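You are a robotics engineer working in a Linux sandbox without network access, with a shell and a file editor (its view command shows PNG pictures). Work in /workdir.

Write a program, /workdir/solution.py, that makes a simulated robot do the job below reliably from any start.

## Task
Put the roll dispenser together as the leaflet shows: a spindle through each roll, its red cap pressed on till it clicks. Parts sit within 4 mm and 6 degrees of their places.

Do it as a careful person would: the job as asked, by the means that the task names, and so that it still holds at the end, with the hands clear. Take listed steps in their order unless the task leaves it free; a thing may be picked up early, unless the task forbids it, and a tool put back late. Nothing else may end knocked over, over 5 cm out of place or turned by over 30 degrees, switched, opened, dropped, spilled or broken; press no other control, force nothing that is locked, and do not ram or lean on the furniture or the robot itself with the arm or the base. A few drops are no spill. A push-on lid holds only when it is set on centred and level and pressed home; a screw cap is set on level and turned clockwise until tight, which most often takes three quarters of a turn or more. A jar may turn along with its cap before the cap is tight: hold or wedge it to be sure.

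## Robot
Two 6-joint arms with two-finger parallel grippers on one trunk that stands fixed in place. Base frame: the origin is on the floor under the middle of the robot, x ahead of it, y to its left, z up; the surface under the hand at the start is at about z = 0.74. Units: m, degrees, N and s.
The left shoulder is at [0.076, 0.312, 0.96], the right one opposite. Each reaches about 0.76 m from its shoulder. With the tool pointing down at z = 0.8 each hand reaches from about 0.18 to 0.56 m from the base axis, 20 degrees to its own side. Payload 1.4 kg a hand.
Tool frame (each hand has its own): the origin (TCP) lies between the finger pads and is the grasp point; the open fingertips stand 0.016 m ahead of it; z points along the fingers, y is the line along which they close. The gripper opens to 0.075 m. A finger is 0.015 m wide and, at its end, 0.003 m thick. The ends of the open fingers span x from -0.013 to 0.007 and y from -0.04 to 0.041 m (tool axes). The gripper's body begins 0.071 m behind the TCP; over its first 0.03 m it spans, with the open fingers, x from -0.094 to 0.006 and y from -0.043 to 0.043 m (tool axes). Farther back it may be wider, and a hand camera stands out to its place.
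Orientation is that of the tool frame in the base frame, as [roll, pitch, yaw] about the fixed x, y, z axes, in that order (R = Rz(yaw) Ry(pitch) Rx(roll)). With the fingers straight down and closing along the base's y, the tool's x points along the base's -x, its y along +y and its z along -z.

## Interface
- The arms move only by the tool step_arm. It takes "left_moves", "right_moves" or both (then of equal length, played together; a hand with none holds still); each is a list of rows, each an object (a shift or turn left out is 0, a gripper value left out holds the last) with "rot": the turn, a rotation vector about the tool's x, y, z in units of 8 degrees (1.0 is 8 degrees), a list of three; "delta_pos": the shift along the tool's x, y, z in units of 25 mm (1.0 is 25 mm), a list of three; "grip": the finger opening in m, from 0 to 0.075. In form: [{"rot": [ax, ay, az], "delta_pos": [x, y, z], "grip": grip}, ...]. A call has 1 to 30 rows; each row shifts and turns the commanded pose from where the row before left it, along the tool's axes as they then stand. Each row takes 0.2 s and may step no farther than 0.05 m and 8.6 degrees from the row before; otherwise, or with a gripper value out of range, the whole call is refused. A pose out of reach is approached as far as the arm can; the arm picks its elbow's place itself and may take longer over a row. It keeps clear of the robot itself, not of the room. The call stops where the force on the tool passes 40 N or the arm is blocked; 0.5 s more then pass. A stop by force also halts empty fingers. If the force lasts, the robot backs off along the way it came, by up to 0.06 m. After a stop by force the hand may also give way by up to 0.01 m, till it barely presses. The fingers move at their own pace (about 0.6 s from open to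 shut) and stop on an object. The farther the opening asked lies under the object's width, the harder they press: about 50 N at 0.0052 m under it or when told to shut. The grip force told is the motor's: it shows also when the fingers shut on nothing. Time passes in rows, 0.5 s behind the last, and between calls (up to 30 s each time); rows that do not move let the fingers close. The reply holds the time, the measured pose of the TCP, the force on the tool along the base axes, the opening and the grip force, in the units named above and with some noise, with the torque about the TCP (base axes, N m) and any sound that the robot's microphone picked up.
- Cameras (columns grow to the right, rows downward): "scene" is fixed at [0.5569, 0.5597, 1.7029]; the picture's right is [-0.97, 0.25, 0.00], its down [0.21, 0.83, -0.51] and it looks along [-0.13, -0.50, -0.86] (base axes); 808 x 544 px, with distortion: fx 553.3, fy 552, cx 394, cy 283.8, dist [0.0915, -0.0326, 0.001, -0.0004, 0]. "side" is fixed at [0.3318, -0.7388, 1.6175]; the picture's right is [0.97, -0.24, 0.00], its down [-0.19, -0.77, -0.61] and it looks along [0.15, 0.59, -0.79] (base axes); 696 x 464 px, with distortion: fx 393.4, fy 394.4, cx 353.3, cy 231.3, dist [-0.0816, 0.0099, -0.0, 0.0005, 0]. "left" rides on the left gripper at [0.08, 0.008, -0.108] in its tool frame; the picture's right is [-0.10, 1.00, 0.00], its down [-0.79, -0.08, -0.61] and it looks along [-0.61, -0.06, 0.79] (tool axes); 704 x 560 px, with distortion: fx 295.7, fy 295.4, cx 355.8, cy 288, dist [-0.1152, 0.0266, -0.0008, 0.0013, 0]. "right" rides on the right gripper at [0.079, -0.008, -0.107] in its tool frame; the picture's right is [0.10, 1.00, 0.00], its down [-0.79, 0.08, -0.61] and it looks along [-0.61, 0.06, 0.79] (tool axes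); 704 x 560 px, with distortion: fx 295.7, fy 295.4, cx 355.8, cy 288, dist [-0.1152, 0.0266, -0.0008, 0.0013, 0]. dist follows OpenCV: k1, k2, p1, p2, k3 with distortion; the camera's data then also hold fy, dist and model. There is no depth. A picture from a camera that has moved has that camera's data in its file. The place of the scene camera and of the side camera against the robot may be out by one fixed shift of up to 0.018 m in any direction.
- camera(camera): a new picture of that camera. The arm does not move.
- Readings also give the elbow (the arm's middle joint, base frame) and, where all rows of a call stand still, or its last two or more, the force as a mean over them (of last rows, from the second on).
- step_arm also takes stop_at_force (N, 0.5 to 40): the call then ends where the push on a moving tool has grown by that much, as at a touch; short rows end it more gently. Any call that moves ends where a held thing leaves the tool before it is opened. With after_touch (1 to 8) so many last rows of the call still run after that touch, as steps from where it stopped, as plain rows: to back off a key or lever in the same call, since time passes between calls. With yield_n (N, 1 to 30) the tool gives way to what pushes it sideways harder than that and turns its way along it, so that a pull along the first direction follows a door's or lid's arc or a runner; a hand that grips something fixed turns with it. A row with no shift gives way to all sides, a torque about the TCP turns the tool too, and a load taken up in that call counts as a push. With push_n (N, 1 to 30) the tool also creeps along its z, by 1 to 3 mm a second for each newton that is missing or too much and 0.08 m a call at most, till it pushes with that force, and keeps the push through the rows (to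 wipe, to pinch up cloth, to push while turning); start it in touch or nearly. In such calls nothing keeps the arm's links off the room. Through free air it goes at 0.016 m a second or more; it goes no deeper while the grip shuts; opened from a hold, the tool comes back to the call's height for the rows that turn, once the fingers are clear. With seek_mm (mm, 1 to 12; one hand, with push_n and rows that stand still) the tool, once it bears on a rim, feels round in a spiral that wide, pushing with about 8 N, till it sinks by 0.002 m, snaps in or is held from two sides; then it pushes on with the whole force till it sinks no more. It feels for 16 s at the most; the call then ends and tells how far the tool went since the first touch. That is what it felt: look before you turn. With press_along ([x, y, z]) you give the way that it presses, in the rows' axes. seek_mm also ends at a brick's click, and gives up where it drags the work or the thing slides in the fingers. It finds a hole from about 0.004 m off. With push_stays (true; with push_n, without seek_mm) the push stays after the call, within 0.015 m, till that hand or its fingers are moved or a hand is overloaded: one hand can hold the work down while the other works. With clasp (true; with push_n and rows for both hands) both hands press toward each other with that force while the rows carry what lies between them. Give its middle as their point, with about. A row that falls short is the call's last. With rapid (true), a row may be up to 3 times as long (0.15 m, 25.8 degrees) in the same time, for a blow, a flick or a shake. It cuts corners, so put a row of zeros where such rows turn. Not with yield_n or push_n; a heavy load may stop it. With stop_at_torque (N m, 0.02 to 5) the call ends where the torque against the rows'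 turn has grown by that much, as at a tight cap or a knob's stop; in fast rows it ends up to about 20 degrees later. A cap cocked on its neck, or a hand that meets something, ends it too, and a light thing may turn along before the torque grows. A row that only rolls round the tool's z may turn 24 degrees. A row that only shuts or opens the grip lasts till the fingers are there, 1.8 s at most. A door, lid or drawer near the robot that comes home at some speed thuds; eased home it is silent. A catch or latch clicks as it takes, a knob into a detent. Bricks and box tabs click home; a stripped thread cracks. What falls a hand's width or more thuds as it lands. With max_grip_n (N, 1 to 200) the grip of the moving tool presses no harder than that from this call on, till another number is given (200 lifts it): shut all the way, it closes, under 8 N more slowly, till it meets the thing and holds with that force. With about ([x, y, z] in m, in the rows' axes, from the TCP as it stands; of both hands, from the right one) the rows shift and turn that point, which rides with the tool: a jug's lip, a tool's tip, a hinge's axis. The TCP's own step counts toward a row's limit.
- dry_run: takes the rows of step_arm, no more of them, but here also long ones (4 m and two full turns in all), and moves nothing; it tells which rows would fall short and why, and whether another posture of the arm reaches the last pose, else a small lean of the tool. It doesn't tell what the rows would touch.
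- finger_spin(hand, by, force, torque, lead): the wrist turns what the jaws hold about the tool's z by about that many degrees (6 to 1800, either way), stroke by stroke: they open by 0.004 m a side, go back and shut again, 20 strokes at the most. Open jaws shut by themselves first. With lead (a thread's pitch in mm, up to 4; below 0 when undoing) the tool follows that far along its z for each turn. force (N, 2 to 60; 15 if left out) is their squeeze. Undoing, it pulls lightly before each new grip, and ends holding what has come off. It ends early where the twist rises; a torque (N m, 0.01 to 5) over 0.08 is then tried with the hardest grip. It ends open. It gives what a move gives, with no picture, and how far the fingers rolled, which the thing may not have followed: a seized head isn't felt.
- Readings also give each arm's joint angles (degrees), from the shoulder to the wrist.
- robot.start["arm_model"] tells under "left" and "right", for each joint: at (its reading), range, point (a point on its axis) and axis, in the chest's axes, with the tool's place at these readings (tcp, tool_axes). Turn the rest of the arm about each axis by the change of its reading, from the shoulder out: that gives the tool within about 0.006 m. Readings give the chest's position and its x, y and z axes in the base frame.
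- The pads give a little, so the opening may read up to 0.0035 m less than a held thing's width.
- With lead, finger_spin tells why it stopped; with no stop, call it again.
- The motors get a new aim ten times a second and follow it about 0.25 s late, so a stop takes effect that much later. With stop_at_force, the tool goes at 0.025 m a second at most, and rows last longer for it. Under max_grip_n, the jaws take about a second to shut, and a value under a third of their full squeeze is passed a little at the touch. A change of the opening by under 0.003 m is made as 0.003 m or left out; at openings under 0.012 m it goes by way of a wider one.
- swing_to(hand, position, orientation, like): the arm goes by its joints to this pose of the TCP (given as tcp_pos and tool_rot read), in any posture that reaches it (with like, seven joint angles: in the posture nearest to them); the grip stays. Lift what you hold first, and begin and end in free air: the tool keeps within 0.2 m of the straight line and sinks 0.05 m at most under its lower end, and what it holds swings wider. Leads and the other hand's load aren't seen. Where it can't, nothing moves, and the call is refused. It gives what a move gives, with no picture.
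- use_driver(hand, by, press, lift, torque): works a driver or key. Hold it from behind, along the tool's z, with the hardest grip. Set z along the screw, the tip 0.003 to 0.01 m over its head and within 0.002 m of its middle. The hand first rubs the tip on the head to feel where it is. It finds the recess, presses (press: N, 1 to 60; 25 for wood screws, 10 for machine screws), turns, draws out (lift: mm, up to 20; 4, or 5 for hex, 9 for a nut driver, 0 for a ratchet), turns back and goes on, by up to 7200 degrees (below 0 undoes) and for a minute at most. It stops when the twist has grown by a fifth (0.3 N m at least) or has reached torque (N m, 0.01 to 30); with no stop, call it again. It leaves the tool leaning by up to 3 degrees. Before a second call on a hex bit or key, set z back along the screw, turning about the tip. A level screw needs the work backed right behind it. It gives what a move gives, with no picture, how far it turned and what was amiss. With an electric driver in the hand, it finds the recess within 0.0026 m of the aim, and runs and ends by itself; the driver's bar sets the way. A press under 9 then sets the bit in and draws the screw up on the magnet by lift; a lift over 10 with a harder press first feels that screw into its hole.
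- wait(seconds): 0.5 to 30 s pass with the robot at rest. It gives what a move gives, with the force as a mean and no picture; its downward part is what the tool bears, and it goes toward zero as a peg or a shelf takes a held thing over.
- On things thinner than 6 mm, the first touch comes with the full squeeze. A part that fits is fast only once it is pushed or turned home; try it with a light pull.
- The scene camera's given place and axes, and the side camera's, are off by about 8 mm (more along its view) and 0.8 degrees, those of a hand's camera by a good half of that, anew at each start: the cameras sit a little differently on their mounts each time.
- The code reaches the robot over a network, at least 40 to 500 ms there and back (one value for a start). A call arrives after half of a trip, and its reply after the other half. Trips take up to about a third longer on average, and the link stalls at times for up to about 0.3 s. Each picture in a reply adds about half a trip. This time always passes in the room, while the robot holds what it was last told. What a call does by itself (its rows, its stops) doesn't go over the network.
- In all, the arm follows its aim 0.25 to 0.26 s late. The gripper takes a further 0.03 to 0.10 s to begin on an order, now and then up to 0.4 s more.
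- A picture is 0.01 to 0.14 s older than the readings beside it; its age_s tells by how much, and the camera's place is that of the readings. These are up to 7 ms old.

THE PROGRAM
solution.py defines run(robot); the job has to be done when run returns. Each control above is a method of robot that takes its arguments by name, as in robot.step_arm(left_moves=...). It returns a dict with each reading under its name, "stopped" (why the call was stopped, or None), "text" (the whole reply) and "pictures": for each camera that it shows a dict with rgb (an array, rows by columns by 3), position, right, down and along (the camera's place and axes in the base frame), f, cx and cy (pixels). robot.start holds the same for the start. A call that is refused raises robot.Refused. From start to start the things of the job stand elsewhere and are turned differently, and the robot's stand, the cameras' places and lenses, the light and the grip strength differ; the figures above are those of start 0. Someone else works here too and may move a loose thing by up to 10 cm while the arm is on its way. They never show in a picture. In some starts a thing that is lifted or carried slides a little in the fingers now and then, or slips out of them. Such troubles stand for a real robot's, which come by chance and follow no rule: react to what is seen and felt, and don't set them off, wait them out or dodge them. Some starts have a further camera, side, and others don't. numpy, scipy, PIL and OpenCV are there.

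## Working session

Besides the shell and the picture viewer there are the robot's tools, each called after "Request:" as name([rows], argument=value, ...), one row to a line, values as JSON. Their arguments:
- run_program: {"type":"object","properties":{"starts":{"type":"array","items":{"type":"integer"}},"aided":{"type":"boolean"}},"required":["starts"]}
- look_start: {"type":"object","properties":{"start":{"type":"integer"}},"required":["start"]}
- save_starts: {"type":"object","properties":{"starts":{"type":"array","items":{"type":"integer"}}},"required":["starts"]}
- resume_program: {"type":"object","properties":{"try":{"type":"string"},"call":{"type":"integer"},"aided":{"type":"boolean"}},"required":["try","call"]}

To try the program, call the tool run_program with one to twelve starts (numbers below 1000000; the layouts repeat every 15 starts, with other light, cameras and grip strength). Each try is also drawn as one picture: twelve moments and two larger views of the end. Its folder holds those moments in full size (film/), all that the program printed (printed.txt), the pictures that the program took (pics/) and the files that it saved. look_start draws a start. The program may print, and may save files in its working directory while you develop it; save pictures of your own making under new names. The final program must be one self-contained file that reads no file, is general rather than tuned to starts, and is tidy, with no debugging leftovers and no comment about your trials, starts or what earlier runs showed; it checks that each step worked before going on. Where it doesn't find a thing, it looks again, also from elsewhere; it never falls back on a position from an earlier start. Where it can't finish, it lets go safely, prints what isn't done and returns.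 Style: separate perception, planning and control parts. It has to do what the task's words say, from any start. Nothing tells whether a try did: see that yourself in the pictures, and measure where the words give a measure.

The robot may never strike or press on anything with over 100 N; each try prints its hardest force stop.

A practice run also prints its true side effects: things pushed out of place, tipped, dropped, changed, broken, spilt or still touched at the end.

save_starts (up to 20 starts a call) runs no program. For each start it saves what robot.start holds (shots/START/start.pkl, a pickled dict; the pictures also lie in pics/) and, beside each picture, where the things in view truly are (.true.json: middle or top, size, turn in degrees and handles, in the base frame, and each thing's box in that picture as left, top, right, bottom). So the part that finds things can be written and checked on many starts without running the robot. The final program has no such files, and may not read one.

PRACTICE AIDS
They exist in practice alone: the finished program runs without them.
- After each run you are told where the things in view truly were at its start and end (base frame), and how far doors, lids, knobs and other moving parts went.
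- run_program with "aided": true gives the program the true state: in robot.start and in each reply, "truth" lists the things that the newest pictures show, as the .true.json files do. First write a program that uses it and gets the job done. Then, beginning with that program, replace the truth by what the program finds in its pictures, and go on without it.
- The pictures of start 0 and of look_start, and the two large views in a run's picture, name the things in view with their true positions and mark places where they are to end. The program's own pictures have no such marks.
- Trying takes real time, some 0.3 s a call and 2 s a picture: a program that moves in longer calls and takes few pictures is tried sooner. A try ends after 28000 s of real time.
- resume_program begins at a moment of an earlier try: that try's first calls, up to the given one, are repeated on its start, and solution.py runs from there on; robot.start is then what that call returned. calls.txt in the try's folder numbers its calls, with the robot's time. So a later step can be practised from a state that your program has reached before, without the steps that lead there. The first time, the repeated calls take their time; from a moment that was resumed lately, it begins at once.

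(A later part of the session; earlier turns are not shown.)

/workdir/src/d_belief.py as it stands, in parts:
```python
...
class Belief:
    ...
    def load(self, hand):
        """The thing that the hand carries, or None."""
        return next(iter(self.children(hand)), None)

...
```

View /workdir/v/a.png

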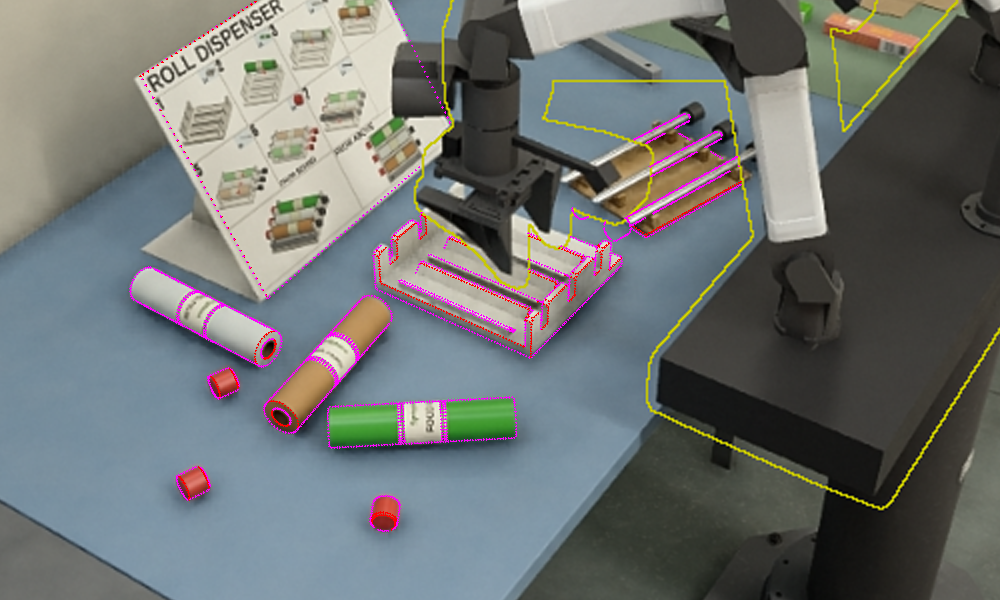

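```bash
cd /workdir && sed -n 99,260p runs/012_start30/trace.txt | cut -c1-235
```

```text
==== fit_spindle() after call 92 t204
  93 t209 approach>go>travel R n12 at[ 429 -463  825] F[-1  2  0] w43.6 lead[ 0 -1  2 -1  0  0] push0   
94 LOOK right by approach 0.5s rest:2,5,0/1 bar:4,4,0/1 s1:1,5,0/1 s2:2,5,0/1 s3:2,6,-1/0
  95 t212 take>close_in>line R n3 at[ 424 -447  793] F[ 3 -2 -1] w43.6 lead[ 0  0 -1  0  0  0] push0   
  96 t213 take>close_in>line R n3 at[ 423 -436  769] F[-2  1  0] w43.6 lead[ 0  0 -1  0  0  0] push0   
  97 t214 close_in>settle>line R n1 at[ 425 -436  767] F[-2  2  0] w43.6 lead[0 0 0 0 0 0] push0   
  98 t216 take>close_in>grip R n1 at[ 423 -434  765] F[ 3 -2  0] w27.1 lead[ 0  0 -1  1  0  0] push0   
  99 t218 fetch>lift>line R n5 at[ 424 -438  825] F[ 0  1 -2] w27.1 lead[ 0  0 -1  1  0  0] push0   
  100 t221 watch_tip>go>travel L n9 at[393  63 939] F[ 3 -2  0] w74.6 lead[0 0 0 0 0 0] push0   
  101 t223 line_up>go>travel R n3 at[ 380 -351  818] F[ 1  0 -2] w27.1 lead[ 0  0 -1  1  0  0] push0 on frame [124.4 -49.6  78.1] [368.4 -47.3  72.7]  
102 LOOK left by line_up 1.2s frame:-2,5,0/0 rest:2,5,0/1 green:-3,6,0/0 white:-2,5,0/0 brown:-3,3,0/1 bar:4,4,0/1 s1:0,2,0/14 s2:2,5,0/1 s3:2,5,-1/1 c2:-5,8,0/1
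  103 t226 settle_load>settle>line R n1 at[ 385 -352  819] F[-2  0  0] w27.1 lead[ 0  1 -1  0  1  0] push0 on frame [125.8 -44.2  79.3] [369.8 -43.7  74.4]  
  104 t227 settle_load>settle>line R n1 at[ 385 -352  817] F[-2  0  0] w27.1 lead[ 0  1 -1  1  1  0] push0 on frame [125.2 -44.   77.9] [369.2 -43.5  72.1]  
  105 t229 watch_tip>go>travel L n4 at[276 -47 979] F[ 2 -2  0] w74.6 lead[ 0  1 -1  0  0  1] push0   
106 LOOK left by line_up 1.0s frame:-2,5,0/0 rest:2,5,0/1 green:-3,5,0/0 white:-2,5,0/0 brown:-3,3,0/1 bar:4,4,0/1 s1:0,4,0/16 s2:1,5,0/1 s3:2,6,-1/1
  107 t232 enter>slide>line R n4 at[ 386 -351  781] F[ 0 -1  0] w27.1 lead[ 0  0 -1  1  0  0] push0 on frame [124.1 -42.   43.8] [368.  -42.4  36.4]  
  108 t233 settle_load>settle>line R n1 at[ 385 -353  781] F[0 1 0] w26.7 lead[ 0  0 -1  1  0  0] push0 on frame [125.8 -41.3  43.7] [369.6 -43.   36.3]  
  109 t234 settle_load>settle>line R n1 at[ 385 -352  782] F[ 2 -2 -1] w26.7 lead[0 0 0 1 0 1] push0 on frame [124.4 -42.6  45.1] [368.3 -43.3  37.7]  
  110 t235 settle_load>settle>line R n1 at[ 383 -352  783] F[ 1 -1 -1] w26.7 lead[ 0  0 -1  1  0  1] push0 on frame [124.3 -44.3  45.8] [368.2 -45.   38.4]  
  111 t237 enter>slide>line R n4 at[ 382 -333  782] F[ 3 -2 -2] w27.1 lead[ 0  0 -1  1  0  1] push0 on frame [105.9 -45.5  42.1] [349.8 -44.3  37.3]  
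  112 t238 enter>slide>line R n2 at[ 383 -333  785] F[ 1 -1 -2] w27.1 lead[0 0 0 0 0 0] push0 on frame [105.5 -44.1  38.1] [349.5 -43.3  39.3]  
  113 t240 enter>slide>line R n3 at[ 380 -321  783] F[ 2 -2 -2] w26.7 lead[ 0  0 -1  0  0  0] push0 on frame [ 93.7 -45.6  33.5] [337.7 -45.3  37.7]  
  114 t241 enter>slide>line R n3 at[ 380 -309  783] F[ 1 -1 -1] w26.7 lead[0 0 0 0 0 0] push0 on frame [ 81.3 -43.9  33.5] [325.3 -44.2  37.2]  
  115 t243 <genexpr>>slide>line R n4 at[ 377 -265  782] F[ 1 -1 -2] w26.7 lead[0 0 0 0 0 0] push0 on frame [ 37.9 -44.3  32.6] [281.9 -43.   36.4]  
  116 t245 <genexpr>>slide>line R n6 at[ 370 -205  782] F[ 1  0 -2] w26.7 lead[ 0  0 -1  0  1  1] push0 on frame [-23.  -42.5  36.6] [221.  -44.5  36.8]  
  117 t247 <genexpr>>slide>line R n6 at[ 366 -138  782] F[ 0 -1 -1] w26.7 lead[0 0 0 0 1 0] push0 on frame [-89.8 -42.2  39.1] [154.2 -42.1  37.3]  
  118 t248 settle_load>settle>line R n1 at[ 365 -136  781] F[ 1  0 -2] w26.7 lead[0 0 0 0 1 0] push0 on frame [-91.9 -42.6  39.8] [152.1 -43.2  36.4]  
  119 t250 push_home>slide>line R n4 at[ 362 -116  783] F[-1  0  0] w26.7 lead[0 0 0 0 1 0] push0 on frame [-111.9  -44.5   42.3] [132.  -43.6  38.5]  
  120 t251 push_home>slide>line R n2 at[ 362 -107  782] F[ 2  0 -3] w26.7 lead[0 0 0 0 1 1] push0 on frame [-121.1  -42.9   41.3] [122.9 -43.4  37.6]  
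  121 t253 push_home>slide>line R n3 at[360 -97 781] F[ 0 -7  2] w26.7 lead[0 0 0 0 1 1] push0 on frame [-131.5  -43.4   35. ] [112.5 -44.1  36. ]  
  122 t255 leave>let_go>grip R n1 at[361 -99 781] F[ 0 -1  1] w41.9 lead[0 0 0 0 1 1] push0   
  123 t257 let_go>back_off>line R n5 at[ 365 -122  840] F[ 3  0 -1] w41.9 lead[ 0  0  0  0 -1  1] push0   
124 LOOK right by confirm 1.4s frame:-3,5,0/0 rest:2,5,0/1 green:-3,6,0/0 white:-2,6,0/0 brown:-3,5,0/1 s1:-3,4,0/1 s3:2,4,-1/0
==== adjust('brown roll', 2, 0.0) after call 124 t257
  125 t262 go>park>travel R n12 at[ 270 -419  967] F[1 0 0] w41.9 lead[0 0 0 0 0 1] push0   
  126 t265 approach>go>travel L n10 at[347  38 852] F[-2  2  1] w52.5 lead[ 0  1 -1  0  0  0] push0   
127 LOOK left by approach 1.0s frame:-3,5,0/0 green:-3,6,0/0 white:-2,5,0/0 brown:-3,5,0/1
  128 t268 take>close_in>line L n3 at[345  38 813] F[-2  3  0] w52.5 lead[ 0  1 -1  0  0  0] push0   
  129 t270 take>close_in>line L n3 at[347  36 785] F[-2  1  1] w52.5 lead[ 0  0  0 -1  0  0] push0   
  130 t271 close_in>settle>line L n1 at[346  37 781] F[ 2 -2  0] w52.5 lead[ 0  0  0 -1  0  0] push0   
  131 t272 close_in>settle>line L n1 at[347  35 783] F[ 1 -2 -2] w52.5 lead[0 0 0 0 0 0] push0   
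  132 t273 close_in>settle>line L n1 at[346  37 782] F[ 2 -3 -1] w52.5 lead[0 0 0 0 0 0] push0   
  133 t275 take>close_in>grip L n1 at[347  37 783] F[-1  1 -1] w43.6 lead[0 0 0 0 0 0] push0   
  134 t276 method>adjust>line L n2 at[349  32 785] F[-3  2  0] w43.6 lead[0 0 0 0 0 0] push0 on frame [-89.5 -42.4  37. ] [ 90.5 -43.5  36.7]  
  135 t277 adjust>settle>line L n1 at[349  32 784] F[-1  1 -1] w43.6 lead[0 0 0 0 0 0] push0 on frame [-89.4 -42.4  36.3] [ 90.6 -43.5  36. ]  
  136 t278 adjust>settle>line L n1 at[347  32 783] F[-1  0  0] w43.6 lead[0 0 0 0 0 0] push0 on frame [-90.2 -44.4  35.9] [ 89.8 -44.9  35.2]  
  137 t279 leave>let_go>grip L n1 at[346  33 783] F[ 2 -1 -1] w53.5 lead[0 0 0 0 0 0] push0   
  138 t281 let_go>back_off>line L n5 at[346  34 846] F[ 0  0 -2] w53.5 lead[0 0 0 0 0 0] push0   
139 LOOK left by confirm 1.1s frame:-3,5,0/0 green:-3,5,0/0 white:-3,5,0/0 brown:-4,4,0/1 s1:-3,4,0/0
==== fit_spindle() after call 139 t281
  140 t286 approach>go>travel R n11 at[ 483 -446  831] F[-4  2 -1] w44.9 lead[ 0  1 -2  1  0  0] push0   
141 LOOK right by approach 0.5s rest:1,5,0/1 bar:4,4,0/1 s2:2,4,0/0 s3:2,5,-1/0
  142 t289 take>close_in>line R n3 at[ 484 -441  795] F[ 1 -2 -1] w44.9 lead[0 0 0 0 0 0] push0   
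  143 t290 take>close_in>line R n3 at[ 484 -430  767] F[-2  1  2] w44.9 lead[0 0 1 0 0 0] push0   
  144 t292 take>close_in>grip R n1 at[ 485 -429  767] F[-1  1  0] w27.1 lead[ 0 -1  1  0  0  0] push0   
  145 t293 fetch>lift>line R n5 at[ 485 -430  822] F[-1  0 -2] w27.1 lead[ 0 -1  0  1  0  0] push0   
  146 t298 watch_tip>go>travel L n15 at[470  60 917] F[-5  0  1] w74.6 lead[ 0  0  0 -1 -1  1] push0   
  147 t299 line_up>go>travel R n3 at[ 500 -341  820] F[ 5 -2 -2] w27.1 lead[ 0 -1  1  0  1  0] push0 on frame [128.1  72.   79.4] [372.1  72.9  74.6]  
148 LOOK left by line_up 1.8s frame:-3,6,0/0 rest:1,5,0/1 green:-3,6,0/0 white:-3,5,0/0 brown:-3,4,-1/1 bar:4,4,0/1 s2:0,3,2/12 s3:2,5,-1/0
  149 t303 settle_load>settle>line R n1 at[ 504 -335  820] F[-2  0 -1] w27.1 lead[ 0 -1  1 -1  0  0] push0 on frame [123.5  77.1  81.2] [367.4  76.6  73.1]  
  150 t304 settle_load>settle>line R n1 at[ 505 -337  819] F[ 4 -1 -2] w27.1 lead[ 0 -1  1  0  0  0] push0 on frame [125.3  77.7  79.5] [369.2  77.2  71.8]  
  151 t305 settle_load>settle>line R n1 at[ 503 -337  820] F[ 4 -2 -2] w27.1 lead[0 0 0 0 0 0] push0 on frame [124.7  75.7  79.1] [368.6  75.6  72.7]  
  152 t310 watch_tip>go>travel L n18 at[325 -29 940] F[ 2 -3  0] w74.6 lead[0 0 0 0 0 0] push0   
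153 LOOK left by line_up 1.4s frame:-3,5,0/0 rest:2,5,0/0 green:-3,6,0/0 white:-3,5,0/0 brown:-4,4,-1/0 s1:-2,4,0/0 s2:-1,6,0/5 s3:5,2,0/1
  154 t313 settle_load>settle>line R n1 at[ 505 -338  820] F[-3  0  0] w27.1 lead[ 0 -1  1  0  0  0] push0 on frame [125.6  77.2  78.4] [369.5  77.5  73.3]  
  155 t314 settle_load>settle>line R n1 at[ 502 -337  818] F[-2  0  0] w27.1 lead[0 0 0 0 0 0] push0 on frame [124.1  74.9  76.7] [368.   75.1  71.2]  
  156 t315 settle_load>settle>line R n1 at[ 504 -339  821] F[-1  1 -1] w27.1 lead[0 0 1 0 0 0] push0 on frame [126.2  77.2  80.3] [370.1  76.4  73.9]  
  157 t317 enter>slide>line R n4 at[ 503 -337  784] F[-3  0  0] w27.1 lead[0 0 1 0 0 0] push0 on frame [124.1  75.7  44.2] [368.   75.8  37.8]  
  158 t318 enter>slide>line R n4 at[ 501 -320  783] F[ 5 -1 -1] w27.1 lead[ 0 -1  1  0  1  0] push0 on frame [107.2  75.4  42.2] [351.1  75.9  35.8]  
  159 t320 enter>slide>line R n2 at[ 500 -316  786] F[ 4 -2 -1] w27.1 lead[ 0 -1  0  0  0  0] push0 on frame [102.6  76.1  37.9] [346.6  75.6  38.7]  
  160 t321 enter>slide>line R n2 at[ 500 -305  786] F[ 2 -1 -1] w27.1 lead[ 0 -1  1 -1 -1  0] push0 on frame [92.  75.8 37.2] [336.   75.9  38.5]  
  161 t322 enter>slide>line R n3 at[ 499 -294  785] F[ 3 -1  0] w27.1 lead[ 0 -1  1  0 -1  0] push0 on frame [80.8 75.8 36.2] [324.8  76.6  37.8]  
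  162 t324 <genexpr>>slide>line R n4 at[ 494 -249  784] F[ 3 -1  0] w27.1 lead[ 0 -1  0  0 -1  0] push0 on frame [35.8 76.5 35. ] [279.8  75.8  37.1]  
  163 t326 <genexpr>>slide>line R n5 at[ 489 -192  784] F[ 4 -1 -2] w27.1 lead[ 0 -1  1  0  0  0] push0 on frame [-21.1  75.7  34.5] [222.9  76.1  36.8]  
  164 t328 <genexpr>>slide>line R n6 at[ 483 -125  785] F[ 2  0 -1] w27.1 lead[ 0  0  0 -1  1  0] push0 on frame [-88.6  75.6  38. ] [155.4  75.8  38.3]  
  165 t329 settle_load>settle>line R n1 at[ 483 -122  785] F[ 0  0 -1] w27.1 lead[0 0 0 0 1 0] push0 on frame [-91.4  77.7  40.8] [152.6  76.6  38.1]  
  166 t331 push_home>slide>line R n4 at[ 481 -107  783] F[ 3  0 -2] w27.1 lead[ 1  0  0  0  1 -1] push0 on frame [-106.5   76.3   40.4] [137.4  75.8  36. ]  
  167 t332 push_home>slide>line R n3 at[ 481 -107  783] F[ 3  0 -2] w27.1 lead[ 3  0 -1  0  0 -2] push0 on frame [-106.5   76.2   40.4] [137.4  75.7  36. ]  
  168 t334 fit_spindle>push_home>line R n5 at[ 485 -142  782] F[ 0 -1 -1] w27.1 lead[ 3  0 -1  0  0 -2] push0 on frame [-71.5  78.6  38.9] [172.5  76.4  35.3]  
169 LOOK left by push_home 1.6s frame:-3,5,0/0 rest:2,5,0/0 green:-3,5,0/0 white:-3,5,0/0 brown:-4,4,-1/1 bar:4,4,0/1 s1:-2,4,0/0 s2:-1,5,0/0 s3:4,2,-1/0
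  170 t337 settle_load>settle>line R n2 at[ 483 -125  783] F[ 2 -1 -1] w27.1 lead[ 3  0 -1  0  1 -2] push0 on frame [-89.4  76.2  41.7] [154.5  75.9  36.6]  
  171 t338 settle_load>settle>line R n1 at[ 483 -124  784] F[-2  0 -2] w27.1 lead[ 3  0 -1  0  1 -3] push0 on frame [-90.2  75.1  42.5] [153.8  75.9  37. ]  
  172 t340 settle_load>settle>line R n1 at[ 483 -123  784] F[ 0  0 -1] w27.1 lead[ 3  0 -1  0  1 -3] push0 on frame [-91.6  75.5  42.9] [152.4  75.8  37.4]  
  173 t341 push_home>slide>line R n4 at[ 481 -106  783] F[ 3  0 -2] w27.1 lead[ 3  1 -1  0  2 -3] push0 on frame [-108.6   76.5   44.5] [135.3  75.7  36.8]  
  174 t342 push_home>slide>line R n3 at[ 481 -106  783] F[ 2 -1 -2] w27.1 lead[ 4  1 -3  1  1 -4] push0 on frame [-108.6   76.4   44.3] [135.3  75.6  36.6]  
  175 t345 fit_spindle>push_home>line R n7 at[ 487 -156  782] F[ 1  0 -2] w27.1 lead[ 4  0 -1  0 -1 -4] push0 on frame [-58.8  80.5  41.7] [185.1  76.8  35.6]  
176 LOOK left by push_home 1.4s frame:-3,5,0/0 rest:2,5,0/0 green:-3,5,0/0 white:-3,5,0/0 brown:-3,4,-1/1 bar:4,4,0/1 s1:-2,4,0/0 s2:-1,4,1/1
  177 t348 settle_load>settle>line R n3 at[ 481 -125  784] F[ 4  0 -1] w27.1 lead[ 5  1 -2  1  0 -4] push0 on frame [-90.1  77.6  41.8] [153.8  74.7  37.2]  
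  178 t349 settle_load>settle>line R n1 at[ 482 -123  785] F[-2 -1 -1] w27.1 lead[ 5  1 -2  1  0 -4] push0 on frame [-91.6  78.   42.2] [152.3  74.9  38.1]  
  179 t351 push_home>slide>line R n4 at[ 480 -107  784] F[ 1 -2  0] w27.1 lead[ 5  1 -3  0  0 -5] push0 on frame [-107.7   77.3   41.8] [136.3  75.2  37.3]  
  180 t352 push_home>slide>line R n3 at[ 480 -107  784] F[ 0 -1  0] w27.1 lead[ 6  2 -3  0  0 -7] push0 on frame [-107.7   77.3   41.8] [136.3  75.2  37.3]  
  181 t354 fit_spindle>push_home>line R n9 at[ 488 -172  783] F[1 0 0] w27.1 lead[ 6  0  0 -1  0 -6] push0 on frame [-42.6  78.5  39.6] [201.3  77.1  36.2]  
182 LOOK left by push_home 1.5s frame:-3,5,0/0 rest:2,5,0/0 green:-3,6,0/1 white:-3,5,0/0 brown:-4,4,-1/1 bar:4,4,0/1 s1:-2,4,0/0 s2:-1,5,1/-3
  183 t358 settle_load>settle>line R n4 at[ 482 -125  783] F[ 0 -1 -1] w27.1 lead[ 7  1 -3  1  0 -6] push0 on frame [-89.8  73.6  41.2] [154.1  75.4  36.4]  
  184 t359 settle_load>settle>line R n1 at[ 482 -124  784] F[-3  0  0] w27.1 lead[ 6  1 -2  1  1 -6] push0 on frame [-91.4  72.4  42. ] [152.6  75.4  38.1]  
  185 t361 push_home>slide>line R n4 at[ 481 -106  784] F[2 0 0] w27.1 lead[ 7  1 -3  0  1 -6] push0 on frame [-108.9   71.8   42.4] [135.   75.5  37.7]  
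  186 t362 push_home>slide>line R n3 at[ 481 -106  784] F[2 0 0] w27.1 lead[ 8  2 -3  0  1 -8] push0 on frame [-108.9   71.8   42.4] [135.   75.5  37.7]  
  187 t365 fit_spindle>push_home>line R n11 at[ 490 -186  783] F[ 1  0 -1] w27.1 lead[ 8  0  0 -2  0 -9] push0 on frame [-29.   77.7  41.2] [214.9  77.5  36.7]  
188 LOOK left by push_home 1.8s frame:-3,5,0/0 rest:2,5,0/0 green:-3,6,-1/0 white:-3,5,0/0 brown:-4,4,-1/1 bar:4,4,0/1 s1:-2,4,0/0 s2:-1,5,0/1 s3:4,2,-1/0
  189 t369 settle_load>settle>line R n4 at[ 481 -128  782] F[ 1  0 -1] w27.1 lead[ 8  1 -2  0  1 -8] push0 on frame [-87.3  76.5  42.6] [156.6  74.4  36.2]  
  190 t370 settle_load>settle>line R n1 at[ 481 -124  784] F[-2 -2 -1] w27.1 lead[ 8  1 -2 -1  2 -8] push0 on frame [-90.9  75.5  44.6] [153.   74.8  37.5]  
  191 t371 settle_load>settle>line R n1 at[ 482 -124  783] F[ 1  0 -1] w27.1 lead[ 8  1 -2 -1  3 -8] push0 on frame [-91.1  76.2  46.5] [152.7  75.3  36.8]  
  192 t373 push_home>slide>line R n5 at[ 479 -104  782] F[ 5 -1 -2] w27.1 lead[ 8  2 -3  0  2 -8] push0 on frame [-111.5   73.1   50.6] [132.1  74.6  36.7]  
  193 t374 push_home>slide>line R n2 at[ 479 -102  783] F[ 0  0 -2] w27.1 lead[ 9  2 -4  1  2 -9] push0 on frame [-113.5   72.6   50.8] [130.1  74.5  36.9]  
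  194 t378 fit_spindle>push_home>line R n13 at[ 491 -190  783] F[-1  0 -2] w27.1 lead[  9  -1   0  -2  -1 -10] push0 on frame [-24.6  77.8  44.2] [219.3  77.9  36.9]  
195 LOOK left by push_home 1.2s frame:-3,5,0/0 rest:2,5,0/0 green:-3,10,-1/0 white:-3,5,0/0 brown:-3,4,-1/1 bar:4,4,0/1 s1:-2,4,0/0 s2:-3,6,3/-12 s3:4,2,-1/0
  196 t382 settle_load>settle>line R n5 at[ 480 -126  786] F[ 4 -1 -1] w27.1 lead[ 9  2 -4  2 -1 -9] push0 on frame [-89.6  75.4  41.2] [154.4  73.7  39.5]  
  197 t383 settle_load>settle>line R n1 at[ 480 -122  787] F[ 0 -1  1] w27.1 lead[ 9  3 -5  2 -1 -9] push0 on frame [-94.1  73.3  38.6] [149.9  73.5  40.4]  
  198 t384 settle_load>settle>line R n1 at[ 482 -122  785] F[1 0 0] w27.1 lead[ 9  2 -4  1 -1 -9] push0 on frame [-93.5  75.5  38.7] [150.5  75.1  38.7]  
  199 t385 push_home>slide>line R n4 at[ 479 -107  783] F[ 2 -3  1] w27.1 lead[ 9  3 -5  1 -1 -9] push0 on frame [-108.5   73.4   37.8] [135.5  74.3  36.2]  
  200 t386 push_home>slide>line R n3 at[ 479 -107  783] F[ 2 -3  1] w27.1 lead[ 11   3  -6   2  -2 -11] push0 on frame [-108.5   73.8   37.9] [135.5  74.3  36.3]  
  201 t390 fit_spindle>push_home>line R n13 at[ 493 -208  782] F[ 2  0 -1] w27.1 lead[ 11  -2   2  -4  -1 -12] push0 on frame [-7.4 76.5 44.3] [236.4  78.3  35.6]  
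202 LOOK left by push_home 1.5s frame:-3,5,0/0 rest:2,5,0/0 green:-4,7,-1/1 white:-3,6,0/0 brown:-4,5,-1/1 bar:4,4,0/1 s1:-2,4,0/0 s2:-2,5,1/4 s3:4,2,-1/1
  203 t397 fit_spindle>draw_out>line R n21 at[ 517 -421  809] F[-2  2  0] w27.1 lead[  9 -18  33 -17   0  -9] push0   
  204 t402 watch_tip>go>travel L n18 at[457  55 918] F[-4  0  0] w74.6 lead[0 0 0 0 0 1] push0   
  205 t404 line_up>go>travel R n3 at[ 450 -345  812] F[ 2 -1 -2] w27.1 lead[ 11  -8  12  -8   1 -13] push0 on frame [125.9  21.   74.3] [369.8  23.   66.1]  
206 LOOK left by line_up 2.1s frame:-3,5,0/0 green:-4,6,-1/1 white:-3,5,0/0 brown:-4,4,-1/1 bar:4,4,0/1 s2:1,4,-1/10 s3:-1,26,4/-179
  207 t408 line_up>go>travel R n3 at[ 507 -330  825] F[-4  1  0] w27.1 lead[ 10  -8  13  -8   0 -11] push0 on frame [116.5  80.5  84.9] [360.5  80.6  79.1]  
208 LOOK left by line_up 1.7s frame:-3,5,0/0 green:-4,6,-1/1 white:-3,5,0/0 brown:-4,4,-1/1 bar:4,4,0/1 s2:-2,6,2/19 s3:0,26,4/-179
  209 t411 go>settle>line R n1 at[ 507 -336  819] F[ 0 -1  0] w27.1 lead[ 10  -8  14  -9   0 -11] push0 on frame [124.   79.5  82.8] [367.8  79.7  73.5]  
  210 t412 go>settle>line R n1 at[ 502 -337  814] F[ 0  0 -1] w27.1 lead[ 10  -8  13  -8   0 -11] push0 on frame [124.9  75.3  74.9] [368.8  74.4  68.1]  
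  211 t413 go>settle>line R n1 at[ 505 -338  819] F[-2  0 -1] w27.1 lead[ 10  -8  14  -8   0 -11] push0 on frame [126.2  77.8  78.9] [370.1  77.4  73.5]  
212 LOOK left by line_up 1.5s frame:-3,5,0/0 green:-4,6,-1/1 white:-3,5,0/0 brown:-4,4,-1/1 bar:4,4,0/1 s2:-1,3,-2/1 s3:0,27,4/-179
  213 t416 go>settle>line R n1 at[ 505 -337  820] F[-4  2 -1] w27.1 lead[ 10  -9  15  -9   0 -11] push0 on frame [125.6  77.2  78.5] [369.6  76.9  73.6]  
  214 t417 go>settle>line R n1 at[ 502 -336  818] F[ 5 -1 -1] w27.1 lead[ 10  -9  15 -10   1 -11] push0 on frame [124.4  74.1  77.4] [368.3  74.2  71.2]  
  215 t418 go>settle>line R n1 at[ 503 -337  818] F[ 0  1 -2] w27.1 lead[ 10  -9  15 -10   1 -11] push0 on frame [125.3  74.7  79.5] [369.1  74.9  72. ]  
216 LOOK left by line_up 1.8s frame:-3,5,0/0 green:-4,6,-1/1 white:-3,5,0/0 brown:-4,4,-1/1 bar:4,4,0/1 s2:-1,3,3/26 s3:-1,27,4/-179
TROUBLE the spindle 2 does not line up with the frame ['attempt', 'method', 'fit_spindle', 'aim_spindle', 'line_up']
  217 t422 clear_hands>empty_hand>exert L n1 at[458  55 916] F[-1  1  0] w74.6 lead[0 0 0 0 0 0] push0   
  218 t423 clear_hands>empty_hand>exert R n1 at[ 503 -337  819] F[ 1  1 -2] w27.1 lead[ 10  -9  15 -10   1 -11] push0 on frame [124.8  73.5  87.4] [368.3  75.6  72.8]  
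  219 t425 lay_down>go>travel R n7 at[ 315 -527  794] F[ 1 -2 -2] w27.1 lead[  7 -16  23  -9   0  -8] push0   
220 LOOK right by lay_down 0.4s bar:4,4,0/1
  221 t428 empty_hand>lay_down>line R n3 at[ 277 -515  774] F[ 0 -2 -1] w27.1 lead[  8 -15  21  -9   0  -8] push0   
  222 t429 empty_hand>lay_down>line R n2 at[ 279 -516  765] F[-2  1  1] w27.1 lead[  8 -14  22 -10   0  -8] push0   
  223 t430 lay_down>let_go>grip R n1 at[ 280 -517  765] F[-1  1  1] w43.9 lead[  8 -14  22 -10   0  -8] push0   
  224 t433 let_go>back_off>line R n8 at[ 292 -617  813] F[-2  4  0] w43.9 lead[  5 -20  32 -14   0  -5] push0   
225 LOOK right by lay_down 0.5s bar:4,4,0/1 s2:1,4,-1/-20
  226 t437 clear_hands>park>travel L n10 at[269 421 969] F[2 1 0] w74.6 lead[-1  0  0  0  0  0] push0   
  227 t440 clear_hands>park>travel R n12 at[ 283 -509  959] F[ 2 -4  0] w43.9 lead[ 13 -13  13  -1  -1 -13] push0   
228 LOOK scene by recover 1.6s frame:-3,5,0/0 green:-3,5,-1/1 white:-3,5,-1/0 brown:-3,4,-1/1 bar:4,4,-1/1 s1:-2,3,1/0 s2:2,4,-1/-20 s3:2,20,1/-179 c1:-6,8,0/0 c2:-5,7,0/1 c3:-6,6,-1/1
229 LOOK side by recover 1.5s frame:-2,5,1/0 green:-3,6,-1/1 white:-2,5,0/0 brown:-3,4,0/1 bar:5,4,-1/1 s1:-2,4,2/0 s2:2,3,-1/-20 s3:2,20,1/-179 c1:-6,8,0/0 c2:-6,7,0/1 c3:-7,6,-1/1
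==== adjust('green roll', 0, 0.0) after call 229 t440
  230 t448 approach>go>travel L n12 at[465  52 853] F[-4  2  0] w52.5 lead[ 0  1 -1  0  0 -1] push0   
231 LOOK left by approach 1.7s frame:-2,5,1/0 green:-3,6,-1/1 white:-2,5,0/0 brown:-3,4,0/1
  232 t452 take>close_in>line L n3 at[471  48 818] F[-1  1  1] w52.5 lead[ 0  1 -1  0  0  0] push0   
  233 t453 close_in>settle>line L n1 at[468  48 813] F[-4  2  0] w52.5 lead[ 0  1 -1  0  0  0] push0   
  234 t454 close_in>settle>line L n1 at[467  45 815] F[ 4 -2 -1] w52.5 lead[ 0  1 -1  1  0  0] push0   
  235 t455 take>close_in>line L n3 at[467  40 790] F[-2  1  1] w52.5 lead[ 0  1 -1  0  0  0] push0   
  236 t456 close_in>settle>line L n1 at[468  42 786] F[-1  0  2] w52.5 lead[ 0  1 -1  0  0  0] push0   
  237 t458 take>close_in>grip L n1 at[468  42 786] F[ 1 -1  1] w43.6 lead[ 0  1 -1  0  0  0] push0   
  238 t459 method>adjust>line L n1 at[469  43 786] F[ 3 -4  3] w43.6 lead[ 0  1 -1  0  0  0] push0 on frame [-88.4  77.8  35.1] [91.6 77.8 34.3]  
  239 t460 adjust>settle>line L n1 at[469  45 786] F[ 2 -3  2] w43.6 lead[ 0  1 -1  1  0  0] push0 on frame [-90.   77.9  35. ] [90.  77.9 35. ]  
  240 t461 leave>let_go>grip L n1 at[469  46 786] F[0 0 0] w53.5 lead[ 0  1 -1  0  0  0] push0   
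  241 t463 let_go>back_off>line L n5 at[466  56 850] F[ 1 -1 -1] w53.5 lead[0 0 0 0 0 0] push0   
242 LOOK left by confirm 1.4s frame:-2,5,1/0 green:-3,5,-1/0 white:-2,6,0/0 brown:-3,4,0/1
==== fit_spindle() after call 242 t463
  243 t469 approach>go>travel R n12 at[ 273 -541  822] F[0 0 1] w43.9 lead[ 0  1 -1  0  1 -1] push0   
244 LOOK right by approach 0.6s bar:5,4,-1/1 s2:2,3,-1/-20
  245 t471 take>close_in>line R n3 at[ 280 -529  786] F[-1  0  0] w43.9 lead[ 0  0  0  0  1 -1] push0   
  246 t472 close_in>settle>line R n1 at[ 278 -527  786] F[ 2 -3 -2] w43.9 lead[ 0  0  0  0  1 -1] push0   
  247 t474 take>close_in>line R n3 at[ 278 -516  761] F[-1  0  0] w43.9 lead[ 0  1 -1  0  1 -1] push0   
  248 t475 take>close_in>grip R n1 at[ 279 -516  759] F[ 0 -2  2] w27.1 lead[ 0  0  0  0  0 -1] push0   
```

```bash
cd /workdir && cat > t26.py <<'E'
import pickle,glob,sys,re
def entries(run):
    f=open(glob.glob(f'runs/{run}*')[0]+'/log.pkl','rb')
    k=0
    while 1:
        try: yield k,pickle.load(f)
        except EOFError: return
        k+=1
if __name__=='__main__':
    calls=set(map(int,sys.argv[2:]))
    for k,(name,kw,r) in entries(sys.argv[1]):
        if k in calls: print(k,name,{a:b for a,b in r.items() if a not in('pictures','truth','text')} if len(calls)==1 else '',r['text'][:900],'\n')
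        if k>max(calls): break
E
python3 t26.py 012_start30 165 166 167 174; sed -n 310,350p runs/012_start35/trace.txt | cut -c1-235; python3 t26.py 012_start35 311
```

```text
165 step_arm  time: 329.2
left_tcp_pos: [0.3221, -0.045, 0.9438]
left_tool_rot: [167.5, -4.7, 60.3]
left_wrist_force: [-0.5, -0.8, 0.3]
left_ft_torque: [0.01, 0.01, 0.01]
left_width: 0.0746
left_finger_force: 0.2
left_joint angles: [61.8, 33.3, 0.0, 71.6, 66.8, 100.6, -59.2]
left_elbow: [0.138, 0.1551, 1.181]
right_tcp_pos: [0.4837, -0.1274, 0.7852]
right_tool_rot: [-179.5, -16.2, 94.6]
right_wrist_force: [0.3, 0.1, -1.2]
right_ft_torque: [-0.14, 0.03, 0.01]
right_width: 0.0271
right_finger_force: 49.7
right_joint angles: [11.1, 49.2, 0.0, 84.5, 44.9, 73.9, 96.6]
right_elbow: [0.2761, -0.258, 1.132]
right joints allow a turn about the tool's z of: [20.0, -60.0]
chest position: [-0.0, -0.0001, 0.96]
chest axes: [[1.0, 0.0, 0.0], [0.0, 1.0, 0.0], [0.0, 0.0, 1.0]] 

166 step_arm  time: 330.9
left_tcp_pos: [0.3221, -0.045, 0.9438]
left_tool_rot: [167.5, -4.7, 60.3]
left_wrist_force: [0.9, -0.2, 0.2]
left_ft_torque: [-0.04, 0.01, 0.03]
left_width: 0.0746
left_finger_force: 0.0
left_joint angles: [61.8, 33.3, 0.0, 71.6, 66.8, 100.6, -59.2]
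left_elbow: [0.138, 0.1551, 1.181]
right_tcp_pos: [0.4819, -0.1124, 0.7832]
right_tool_rot: [-179.3, -16.6, 94.7]
right_wrist_force: [3.3, -0.4, -1.8]
right_ft_torque: [-0.08, 0.0, 0.0]
right_width: 0.0271
right_finger_force: 50.3
right_joint angles: [12.9, 49.9, 0.0, 83.9, 44.6, 73.5, 98.3]
right_elbow: [0.2761, -0.251, 1.1303]
right hand out of reach, approached as far as the arm can: row 4 (row 4: the arm would meet the other arm; short by 0.005 m and 0.0 degrees)
right joints allow a turn about the tool's z of: [0.0, -20.0]
chest position: [-0.0, -0.0001, 0.96]
chest axes: [[1.0, 0.0, 0.0], [0.0, 1.0, 0.0], [0.0, 0.0, 1.0]] 

167 step_arm  time: 332.0
left_tcp_pos: [0.3221, -0.045, 0.9439]
left_tool_rot: [167.5, -4.7, 60.3]
left_wrist_force: [0.5, -0.2, 0.3]
left_ft_torque: [-0.02, 0.03, 0.01]
left_width: 0.0746
left_finger_force: 0.2
left_joint angles: [61.8, 33.3, 0.0, 71.6, 66.8, 100.6, -59.2]
left_elbow: [0.138, 0.1551, 1.181]
right_tcp_pos: [0.4818, -0.1124, 0.7832]
right_tool_rot: [-179.3, -16.6, 94.7]
right_wrist_force: [2.9, 0.0, -2.1]
right_ft_torque: [-0.07, -0.02, 0.02]
right_width: 0.0271
right_finger_force: 50.0
right_joint angles: [12.9, 49.9, 0.0, 83.9, 44.6, 73.5, 98.3]
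right_elbow: [0.2761, -0.251, 1.1303]
right hand out of reach, approached as far as the arm can: row 1 (row 1: the arm would meet the other arm; short by 0.004 m and 0.0 degrees)
right joints allow a turn about the tool's z of: [0.0, -20.0]
chest position: [-0.0, -0.0001, 0.96]
chest axes: [[1.0, 0.0, 0.0], [0.0, 1.0, 0.0], [0.0, 0.0, 1.0]] 

174 step_arm  time: 342.4
left_tcp_pos: [0.3222, -0.0452, 0.9443]
left_tool_rot: [167.4, -4.7, 60.3]
left_wrist_force: [0.1, -0.7, -0.6]
left_ft_torque: [-0.01, 0.0, 0.02]
left_width: 0.0746
left_finger_force: 0.0
left_joint angles: [61.8, 33.3, 0.0, 71.6, 66.8, 100.6, -59.2]
left_elbow: [0.138, 0.1551, 1.181]
right_tcp_pos: [0.4814, -0.1113, 0.7835]
right_tool_rot: [-179.5, -17.4, 94.6]
right_wrist_force: [2.0, -0.8, -2.1]
right_ft_torque: [-0.22, 0.01, 0.01]
right_width: 0.0271
right_finger_force: 50.4
right_joint angles: [12.7, 49.6, 0.0, 84.7, 43.6, 72.7, 98.4]
right_elbow: [0.276, -0.2512, 1.1311]
right hand out of reach, approached as far as the arm can: row 1 (row 1: the arm would meet the other arm; short by 0.004 m and 0.0 degrees)
right joints allow a turn about the tool's z of: [0.0, -20.0]
chest position: [-0.0, -0.0001, 0.96]
chest axes: [[1.0, 0.0, 0.0], [0.0, 1.0, 0.0], [0.0, 0.0, 1.0]] 

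==== fit_cap() after call 288 t520
  289 t525 approach>go>travel L n7 at[579 132 809] F[ 5  0 -1] w44.9 lead[ 0  0 -1  0  0 -1] push0   
290 LOOK left by approach 3.7s frame:-3,1,0/-1 brown:-3,3,0/-1 c2:-2,0,-4/-1 c3:-3,1,-2/-1 ['MISSED', 'cap 1']
291 LOOK scene by find 1.8s rest:1,-7,0/0 bar:-1,-10,0/-1 c1:10,-6,0/-1
  292 t533 take>close_in>line L n3 at[584 109 785] F[-6  1  0] w44.9 lead[ 0 -1  2 -1  0  0] push0   
  293 t534 close_in>settle>line L n1 at[582 111 782] F[-6  2  0] w44.9 lead[0 0 1 0 0 0] push0   
  294 t535 take>close_in>line L n3 at[579  90 762] F[-2  1  1] w44.9 lead[ 0  0  0 -1  0  0] push0   
  295 t536 close_in>settle>line L n1 at[582  90 760] F[-2  1  0] w44.9 lead[ 0  0  1 -1  0  0] push0   
  296 t538 take>close_in>grip L n1 at[583  89 759] F[-4  0  0] w26.9 lead[0 0 0 0 0 0] push0   
  297 t540 fetch>lift>line L n5 at[580  91 813] F[ 6 -2 -1] w26.9 lead[ 0 -2  2 -1  0  0] push0   
  298 t541 approach>go>travel R n2 at[ 329 -338  837] F[ 3  0 -1] w44.6 lead[ 0 -1  0  1 -1  0] push0   
299 LOOK right by approach 2.3s frame:7,-5,0/-1 green:6,-5,-1/-1 white:6,-4,-1/-1 ['MISSED', 'spindle 1']
300 LOOK scene by find 1.5s frame:7,-4,0/-1 rest:1,-7,0/0 bar:-1,-10,0/-1 s2:6,-4,0/-1 s3:6,-5,0/-1 ['MISSED', 'spindle 1']
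301 LOOK side by find 1.4s frame:6,-5,1/-1 rest:1,-7,0/0 green:6,-5,0/-1 white:5,-4,0/-1 brown:6,-3,0/-1 bar:-1,-10,0/-1 ['MISSED', 'spindle 1']
  302 t549 look_at>go>travel R n4 at[ 319 -354  866] F[-2  2  1] w74.6 lead[0 0 0 0 0 0] push0   
303 LOOK right by look_at 1.5s frame:6,-5,1/-1 green:5,-6,0/-1 white:5,-4,0/-1 brown:6,-3,0/-1 s1:6,-3,1/-2 s2:6,-2,0/-1 s3:5,-5,0/-1
  304 t552 approach>go>travel R n3 at[ 336 -342  840] F[ 2 -1  0] w43.7 lead[ 0 -1  0  0  0  0] push0   
305 LOOK right by approach 1.4s frame:6,-5,1/-1 rest:1,-7,0/0 green:5,-5,0/-1 white:5,-4,0/-1 brown:6,-3,0/-1 s1:6,-4,1/-2 s2:5,-4,0/-1 s3:5,-4,0/-1
  306 t555 hold_knob>close_in>line R n3 at[ 337 -330  810] F[ 0 -1  1] w43.7 lead[0 0 0 0 0 0] push0   
  307 t557 hold_knob>close_in>line R n3 at[ 333 -317  782] F[-1  1  1] w43.7 lead[0 0 0 0 0 0] push0   
  308 t558 close_in>settle>line R n1 at[ 335 -317  781] F[-2  0  1] w43.7 lead[0 0 0 0 0 0] push0   
  309 t559 hold_knob>close_in>grip R n1 at[ 334 -316  781] F[ 0 -2  2] w26.9 lead[0 0 0 0 0 0] push0   
  311 t564 press_cap>go>travel L n9 at[298 -22 812] F[0 1 0] w26.9 lead[0 0 0 0 0 0] push0 on frame [-157.4  -45.    65.5] [57.3 -0.5  0.2]  
TROUBLE the left hand was stopped on its way: stopped in row 9 (left hand): the arm was blocked; the commanded pose is now the measured one ['attempt', 'method', 'fit_cap', 'press_cap', 'go', 'travel']
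  312 t565 clear_hands>empty_hand>exert L n1 at[298 -22 812] F[-1  1  0] w26.9 lead[0 0 0 0 0 0] push0 on frame [-157.3  -44.9   65.5] [57.3 -0.5  0.2]  
  313 t568 lay_down>go>travel L n5 at[311 186 809] F[ 3  0 -1] w26.9 lead[ 0  0  0  1 -1 -1] push0   
314 LOOK left by lay_down 1.4s frame:6,-5,1/-1 c2:8,-5,-3/-1
  315 t571 empty_hand>lay_down>line L n3 at[309 189 771] F[ 0 -1  1] w26.9 lead[ 0  1  0  0 -1 -1] push0   
  316 t572 empty_hand>lay_down>line L n2 at[312 188 757] F[ 0 -1  1] w26.9 lead[ 0  0  0  0 -1  0] push0   
  317 t573 lay_down>let_go>grip L n1 at[312 188 757] F[-1  0  1] w43.7 lead[ 0  0  0  0 -1  0] push0   
  318 t575 let_go>back_off>line L n5 at[311 232 805] F[ 0  0 -1] w43.7 lead[0 0 0 1 0 0] push0   
319 LOOK left by lay_down 0.9s frame:7,-5,1/-1 c1:11,-2,0/179 c2:9,-5,-3/-1
  320 t577 clear_hands>empty_hand>exert R n1 at[ 335 -317  781] F[ 0 -1  0] w26.9 lead[0 0 0 0 0 0] push0   
  321 t578 empty_hand>let_go>grip R n1 at[ 335 -317  781] F[0 0 0] w42.0 lead[0 0 0 0 0 0] push0   
  322 t580 let_go>back_off>line R n5 at[ 337 -345  839] F[ 0  2 -1] w42.0 lead[0 0 0 0 0 0] push0   
  323 t584 clear_hands>park>travel L n13 at[270 417 969] F[ 0  0 -2] w43.7 lead[ 1  0 -1  0  0  0] push0   
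  324 t587 clear_hands>park>travel R n11 at[ 272 -420  968] F[ 1  0 -1] w42.0 lead[0 0 0 1 0 0] push0   
325 LOOK scene by recover 1.3s frame:7,-6,1/-1 rest:1,-8,0/-1 green:7,-6,0/-1 white:7,-5,0/-1 brown:6,-4,0/-1 bar:-1,-10,-1/-1 s1:7,-4,1/-2 s2:7,-5,1/-1 s3:6,-5,0/-1
326 LOOK side by recover 1.4s frame:7,-6,1/-1 rest:1,-8,0/-1 green:6,-6,0/-1 white:6,-5,0/-1 brown:6,-4,0/-1 bar:-2,-10,-1/-1 s1:7,-5,2/-2 c1:11,-3,0/179 c2:9,-7,-2/-1 c3:7,-5,-1/-1
==== fit_cap() after call 326 t587
  327 t594 approach>go>travel L n13 at[308 233 807] F[1 0 2] w43.7 lead[0 0 0 0 0 0] push0   
311 wait {'stopped': None, 'time': 564.4, 'left_tcp_pos': [0.3008, -0.0137, 0.8076], 'left_tool_rot': [177.8, 37.9, 92.6], 'left_wrist_force': [-0.4, 0.9, 0.4], 'left_mean force': [-0.83, 1.01, -0.1], 'left_ft_torque': [-0.02, 0.0, 0.0], 'left_width': 0.0269, 'left_finger_force': 55.8, 'left_joint angles': [46.9, 21.9, 0.0, 126.1, 0.0, 68.4, -33.5], 'left_elbow': [0.141, 0.2131, 1.2051], 'right_tcp_pos': [0.3283, -0.3113, 0.7803], 'right_tool_rot': [179.6, -25.2, 97.5], 'right_wrist_force': [-0.3, -0.5, 0.9], 'right_mean force': [-0.46, -0.48, 0.52], 'right_ft_torque': [-0.06, -0.01, 0.0], 'right_width': 0.0269, 'right_finger_force': 55.3, 'right_joint angles': [-23.3, 33.4, 0.0, 121.5, 38.3, 68.3, 56.8], 'right_elbow': [0.212, -0.3649, 1.18], 'chest position': [-0.0002, -0.0001, 0.9599], 'chest axes': [[1.0, 0.0, 0.0], [0.0, 1.0, 0.0], [0.0, 0.0, 1.0]], 'stops so far': 1} time: 564.4
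left_tcp_pos: [0.3008, -0.0137, 0.8076]
left_tool_rot: [177.8, 37.9, 92.6]
left_wrist_force: [-0.4, 0.9, 0.4]
left_mean force: [-0.83, 1.01, -0.1]
left_ft_torque: [-0.02, 0.0, 0.0]
left_width: 0.0269
left_finger_force: 55.8
left_joint angles: [46.9, 21.9, 0.0, 126.1, 0.0, 68.4, -33.5]
left_elbow: [0.141, 0.2131, 1.2051]
right_tcp_pos: [0.3283, -0.3113, 0.7803]
right_tool_rot: [179.6, -25.2, 97.5]
right_wrist_force: [-0.3, -0.5, 0.9]
right_mean force: [-0.46, -0.48, 0.52]
right_ft_torque: [-0.06, -0.01, 0.0]
right_width: 0.0269
right_finger_force: 55.3
right_joint angles: [-23.3, 33.4, 0.0, 121.5, 38.3, 68.3, 56.8]
right_elbow: [0.212, -0.3649, 1.18]
chest position: [-0.0002, -0.0001, 0.9599]
chest axes: [[1.0, 0.0, 0.0], [0.0, 1.0, 0.0], [0.0, 0.0, 1.0]]
stops so far: 1 
```

```bash
cd /workdir && python3 t26.py 012_start35 309 310 | grep -v "^right\|chest"; cat src/b_kin.py; cat > t27.py <<'E'
from t26 import *
import collections
for d in sorted(glob.glob('runs/01[1-9]_start*')):
    c=collections.defaultdict(list)
    try:
        for k,(name,kw,r) in entries(d[5:]):
            if name=='start': continue
            for line in r['text'].split('\n'):
                if 'out of reach' in line or 'stopped' in line or 'short' in line: c[re.sub(r'[\d.]+','#',line)[:170]].append(k)
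    except Exception as e: print('ERR',e)
    print(d)
    for a,b in c.items(): print('   ',a,b[:12])
E
python3 t27.py
```

```text
309 step_arm  time: 559.3
left_tcp_pos: [0.58, 0.0913, 0.8106]
left_tool_rot: [173.9, 38.6, 76.2]
left_wrist_force: [1.8, -0.8, -0.2]
left_mean force: [2.17, -0.58, -0.71]
left_ft_torque: [0.0, 0.02, -0.01]
left_width: 0.0269
left_finger_force: 56.1
left_joint angles: [14.8, 74.1, 0.0, 27.8, 69.4, 51.9, -83.8]
left_elbow: [0.3251, 0.2301, 1.0321]

310 step_arm  time: 562.6
left_tcp_pos: [0.2993, -0.0112, 0.8055]
left_tool_rot: [178.1, 37.5, 92.9]
left_wrist_force: [-0.6, 0.9, -0.5]
left_ft_torque: [0.01, 0.02, -0.01]
left_width: 0.0269
left_finger_force: 55.8
left_joint angles: [46.8, 21.9, 0.0, 126.6, 0.0, 68.3, -33.5]
left_elbow: [0.1409, 0.2141, 1.2051]
left joints allow a turn about the tool's z of: [80.0, -160.0]
stops so far: 1
stopped in row 9 (left hand): the arm was blocked; the commanded pose is now the measured one 

# ======================================================================================
# Kinematics
# ======================================================================================
SIDE = {'left': 1.0, 'right': -1.0}
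HANDS = tuple(SIDE)
OTHER = {'left': 'right', 'right': 'left'}
SHOULDER_OFFSET, UPPER_ARM, FOREARM, WRIST_DROP = 0.02, 0.264, (0.245, 0.06), 0.074
ELBOW_KINK = np.arctan2(FOREARM[1], FOREARM[0])
WRIST_IN_TOOL = np.array([-0.044, 0.0, -0.1663])
TOOL_DOWN = np.diag([-1.0, 1.0, -1.0])
JOINT_LOW = np.array([-110, -60, 2, -88, -88, -118]) * DEG
JOINT_HIGH = np.array([110, 118, 175, 88, 88, 118]) * DEG
JOINT_STIFFNESS = np.array([200.0, 200.0, 200.0, 11.0, 11.0, 11.0])
ARM_RADIUS, OPEN = 0.045, 0.075


def shoulder(hand):
    return np.array([0.06, 0.3 * SIDE[hand], 0.96])


def chain(q):
    """The tool's pose, and a point on and the direction of each joint's axis, seen from the shoulder."""
    R = turn(EZ * q[0])
    pitch_axis = R[:, 1]
    points = [np.zeros(3), R[:, 0] * SHOULDER_OFFSET]
    R = R @ turn(EY * q[1])
    points.append(points[-1] + R[:, 2] * UPPER_ARM)
    R = R @ turn(EY * (q[2] - np.pi / 2))
    points.append(points[-1] + R[:, 0] * FOREARM[0] + R[:, 2] * FOREARM[1])
    R = R @ turn(EY * (q[3] - np.pi / 2))
    wrist, yaw_axis = points[-1] - R[:, 2] * WRIST_DROP, R[:, 0]
    R = R @ turn(EX * q[4])
    roll_axis = R[:, 2]
    R = R @ turn(EZ * q[5]) @ TOOL_DOWN
    axes = [EZ, pitch_axis, pitch_axis, pitch_axis, yaw_axis, roll_axis]
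    return pose(wrist - R @ WRIST_IN_TOOL, R), np.array(points + [wrist, wrist]), np.array(axes)


def solve_joints(T):
    """Joint angles for one pose or a stack of poses seen from the shoulder (elbow straight if too far)."""
    R = T[..., :3, :3]
    w = T[..., :3, 3] + R @ WRIST_IN_TOOL
    q1 = np.arctan2(w[..., 1], w[..., 0])
    out = np.stack([np.cos(q1), np.sin(q1), 0 * q1], -1)
    up = -R[..., :, 2]
    q5 = np.arcsin(np.clip(-(up * np.cross(EZ, out)).sum(-1), -1, 1))
    lean = np.arctan2((up * out).sum(-1), up[..., 2])
    yaw_axis = out * np.cos(lean)[..., None] - EZ * np.sin(lean)[..., None]
    q6 = np.arctan2((-R[..., :, 0] * np.cross(up, yaw_axis)).sum(-1), (-R[..., :, 0] * yaw_axis).sum(-1))
    r = np.hypot(w[..., 0], w[..., 1]) - SHOULDER_OFFSET + WRIST_DROP * np.sin(lean)
    z = w[..., 2] + WRIST_DROP * np.cos(lean)
    fore = np.hypot(*FOREARM)
    bend = np.arccos(np.clip((r * r + z * z - UPPER_ARM ** 2 - fore ** 2) / (2 * UPPER_ARM * fore), -1, 1))
    q2 = np.arctan2(r, z) - np.arctan2(fore * np.sin(bend), UPPER_ARM + fore * np.cos(bend))
    q3 = bend + ELBOW_KINK
    return np.stack([q1, q2, q3, lean + np.pi - q2 - q3, q5, q6], -1)


def joint_room(q):
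    """How far the joints stay from their limits and the elbow from being straight."""
    return np.minimum(np.minimum(q - JOINT_LOW, JOINT_HIGH - q).min(-1), (q[..., 2] - ELBOW_KINK - 14 * DEG) / 2)


def mount_gap(tools):
    """Roughly how far the hand stays, at each of the poses, from the platform and the arms' feet."""
    corners = np.array([(104, 0, -116), (0, 45, -85), (0, -45, -85), (-94, 45, -85), (-94, -45, -85), (-44, 0, -166)])
    x, y, z = np.moveaxis(tools[..., :3, :3] @ corners.T * MM + tools[..., :3, 3:], -2, 0)
    gaps = np.maximum(np.minimum(np.maximum(x - 0.17, z - 0.86), x - 0.11), np.abs(y) - 0.44)
    return (gaps - (0, 0, 0, 0, 0, 0.04)).min(-1)


def arm_balls(points):
    """Centres of balls that cover an arm down to its wrist."""
    return np.vstack([np.linspace(a, b, count) for a, b, count in zip(points[1:], points[2:], (6, 6, 3))])


def tool_turn(azimuth=0.0, lean=0.0, spin=0.0):
    """Fingers down, spun about their axis, then leant outward along the given azimuth."""
    return turn(EZ * azimuth) @ turn(EY * -lean) @ turn(EZ * spin) @ TOOL_DOWN


runs/011_start15
runs/011_start16
    stopped in row # (right hand): the arm was blocked; the commanded pose is now the measured one [217, 232, 245]
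runs/011_start17
runs/011_start18
runs/011_start19
runs/011_start20
runs/011_start23
runs/011_start25
runs/012_start30
    right hand out of reach, approached as far as the arm can: row # (row #: the arm would meet the other arm; short by # m and # degrees) [166, 167, 174, 180, 186, 193, 199, 200]
runs/012_start32
runs/012_start33
    stopped in row # (left hand): the held thing left the tool; the commanded pose is now the measured one [88]
runs/012_start35
    stopped in row # (left hand): the arm was blocked; the commanded pose is now the measured one [310]
runs/012_start36
runs/012_start40
```

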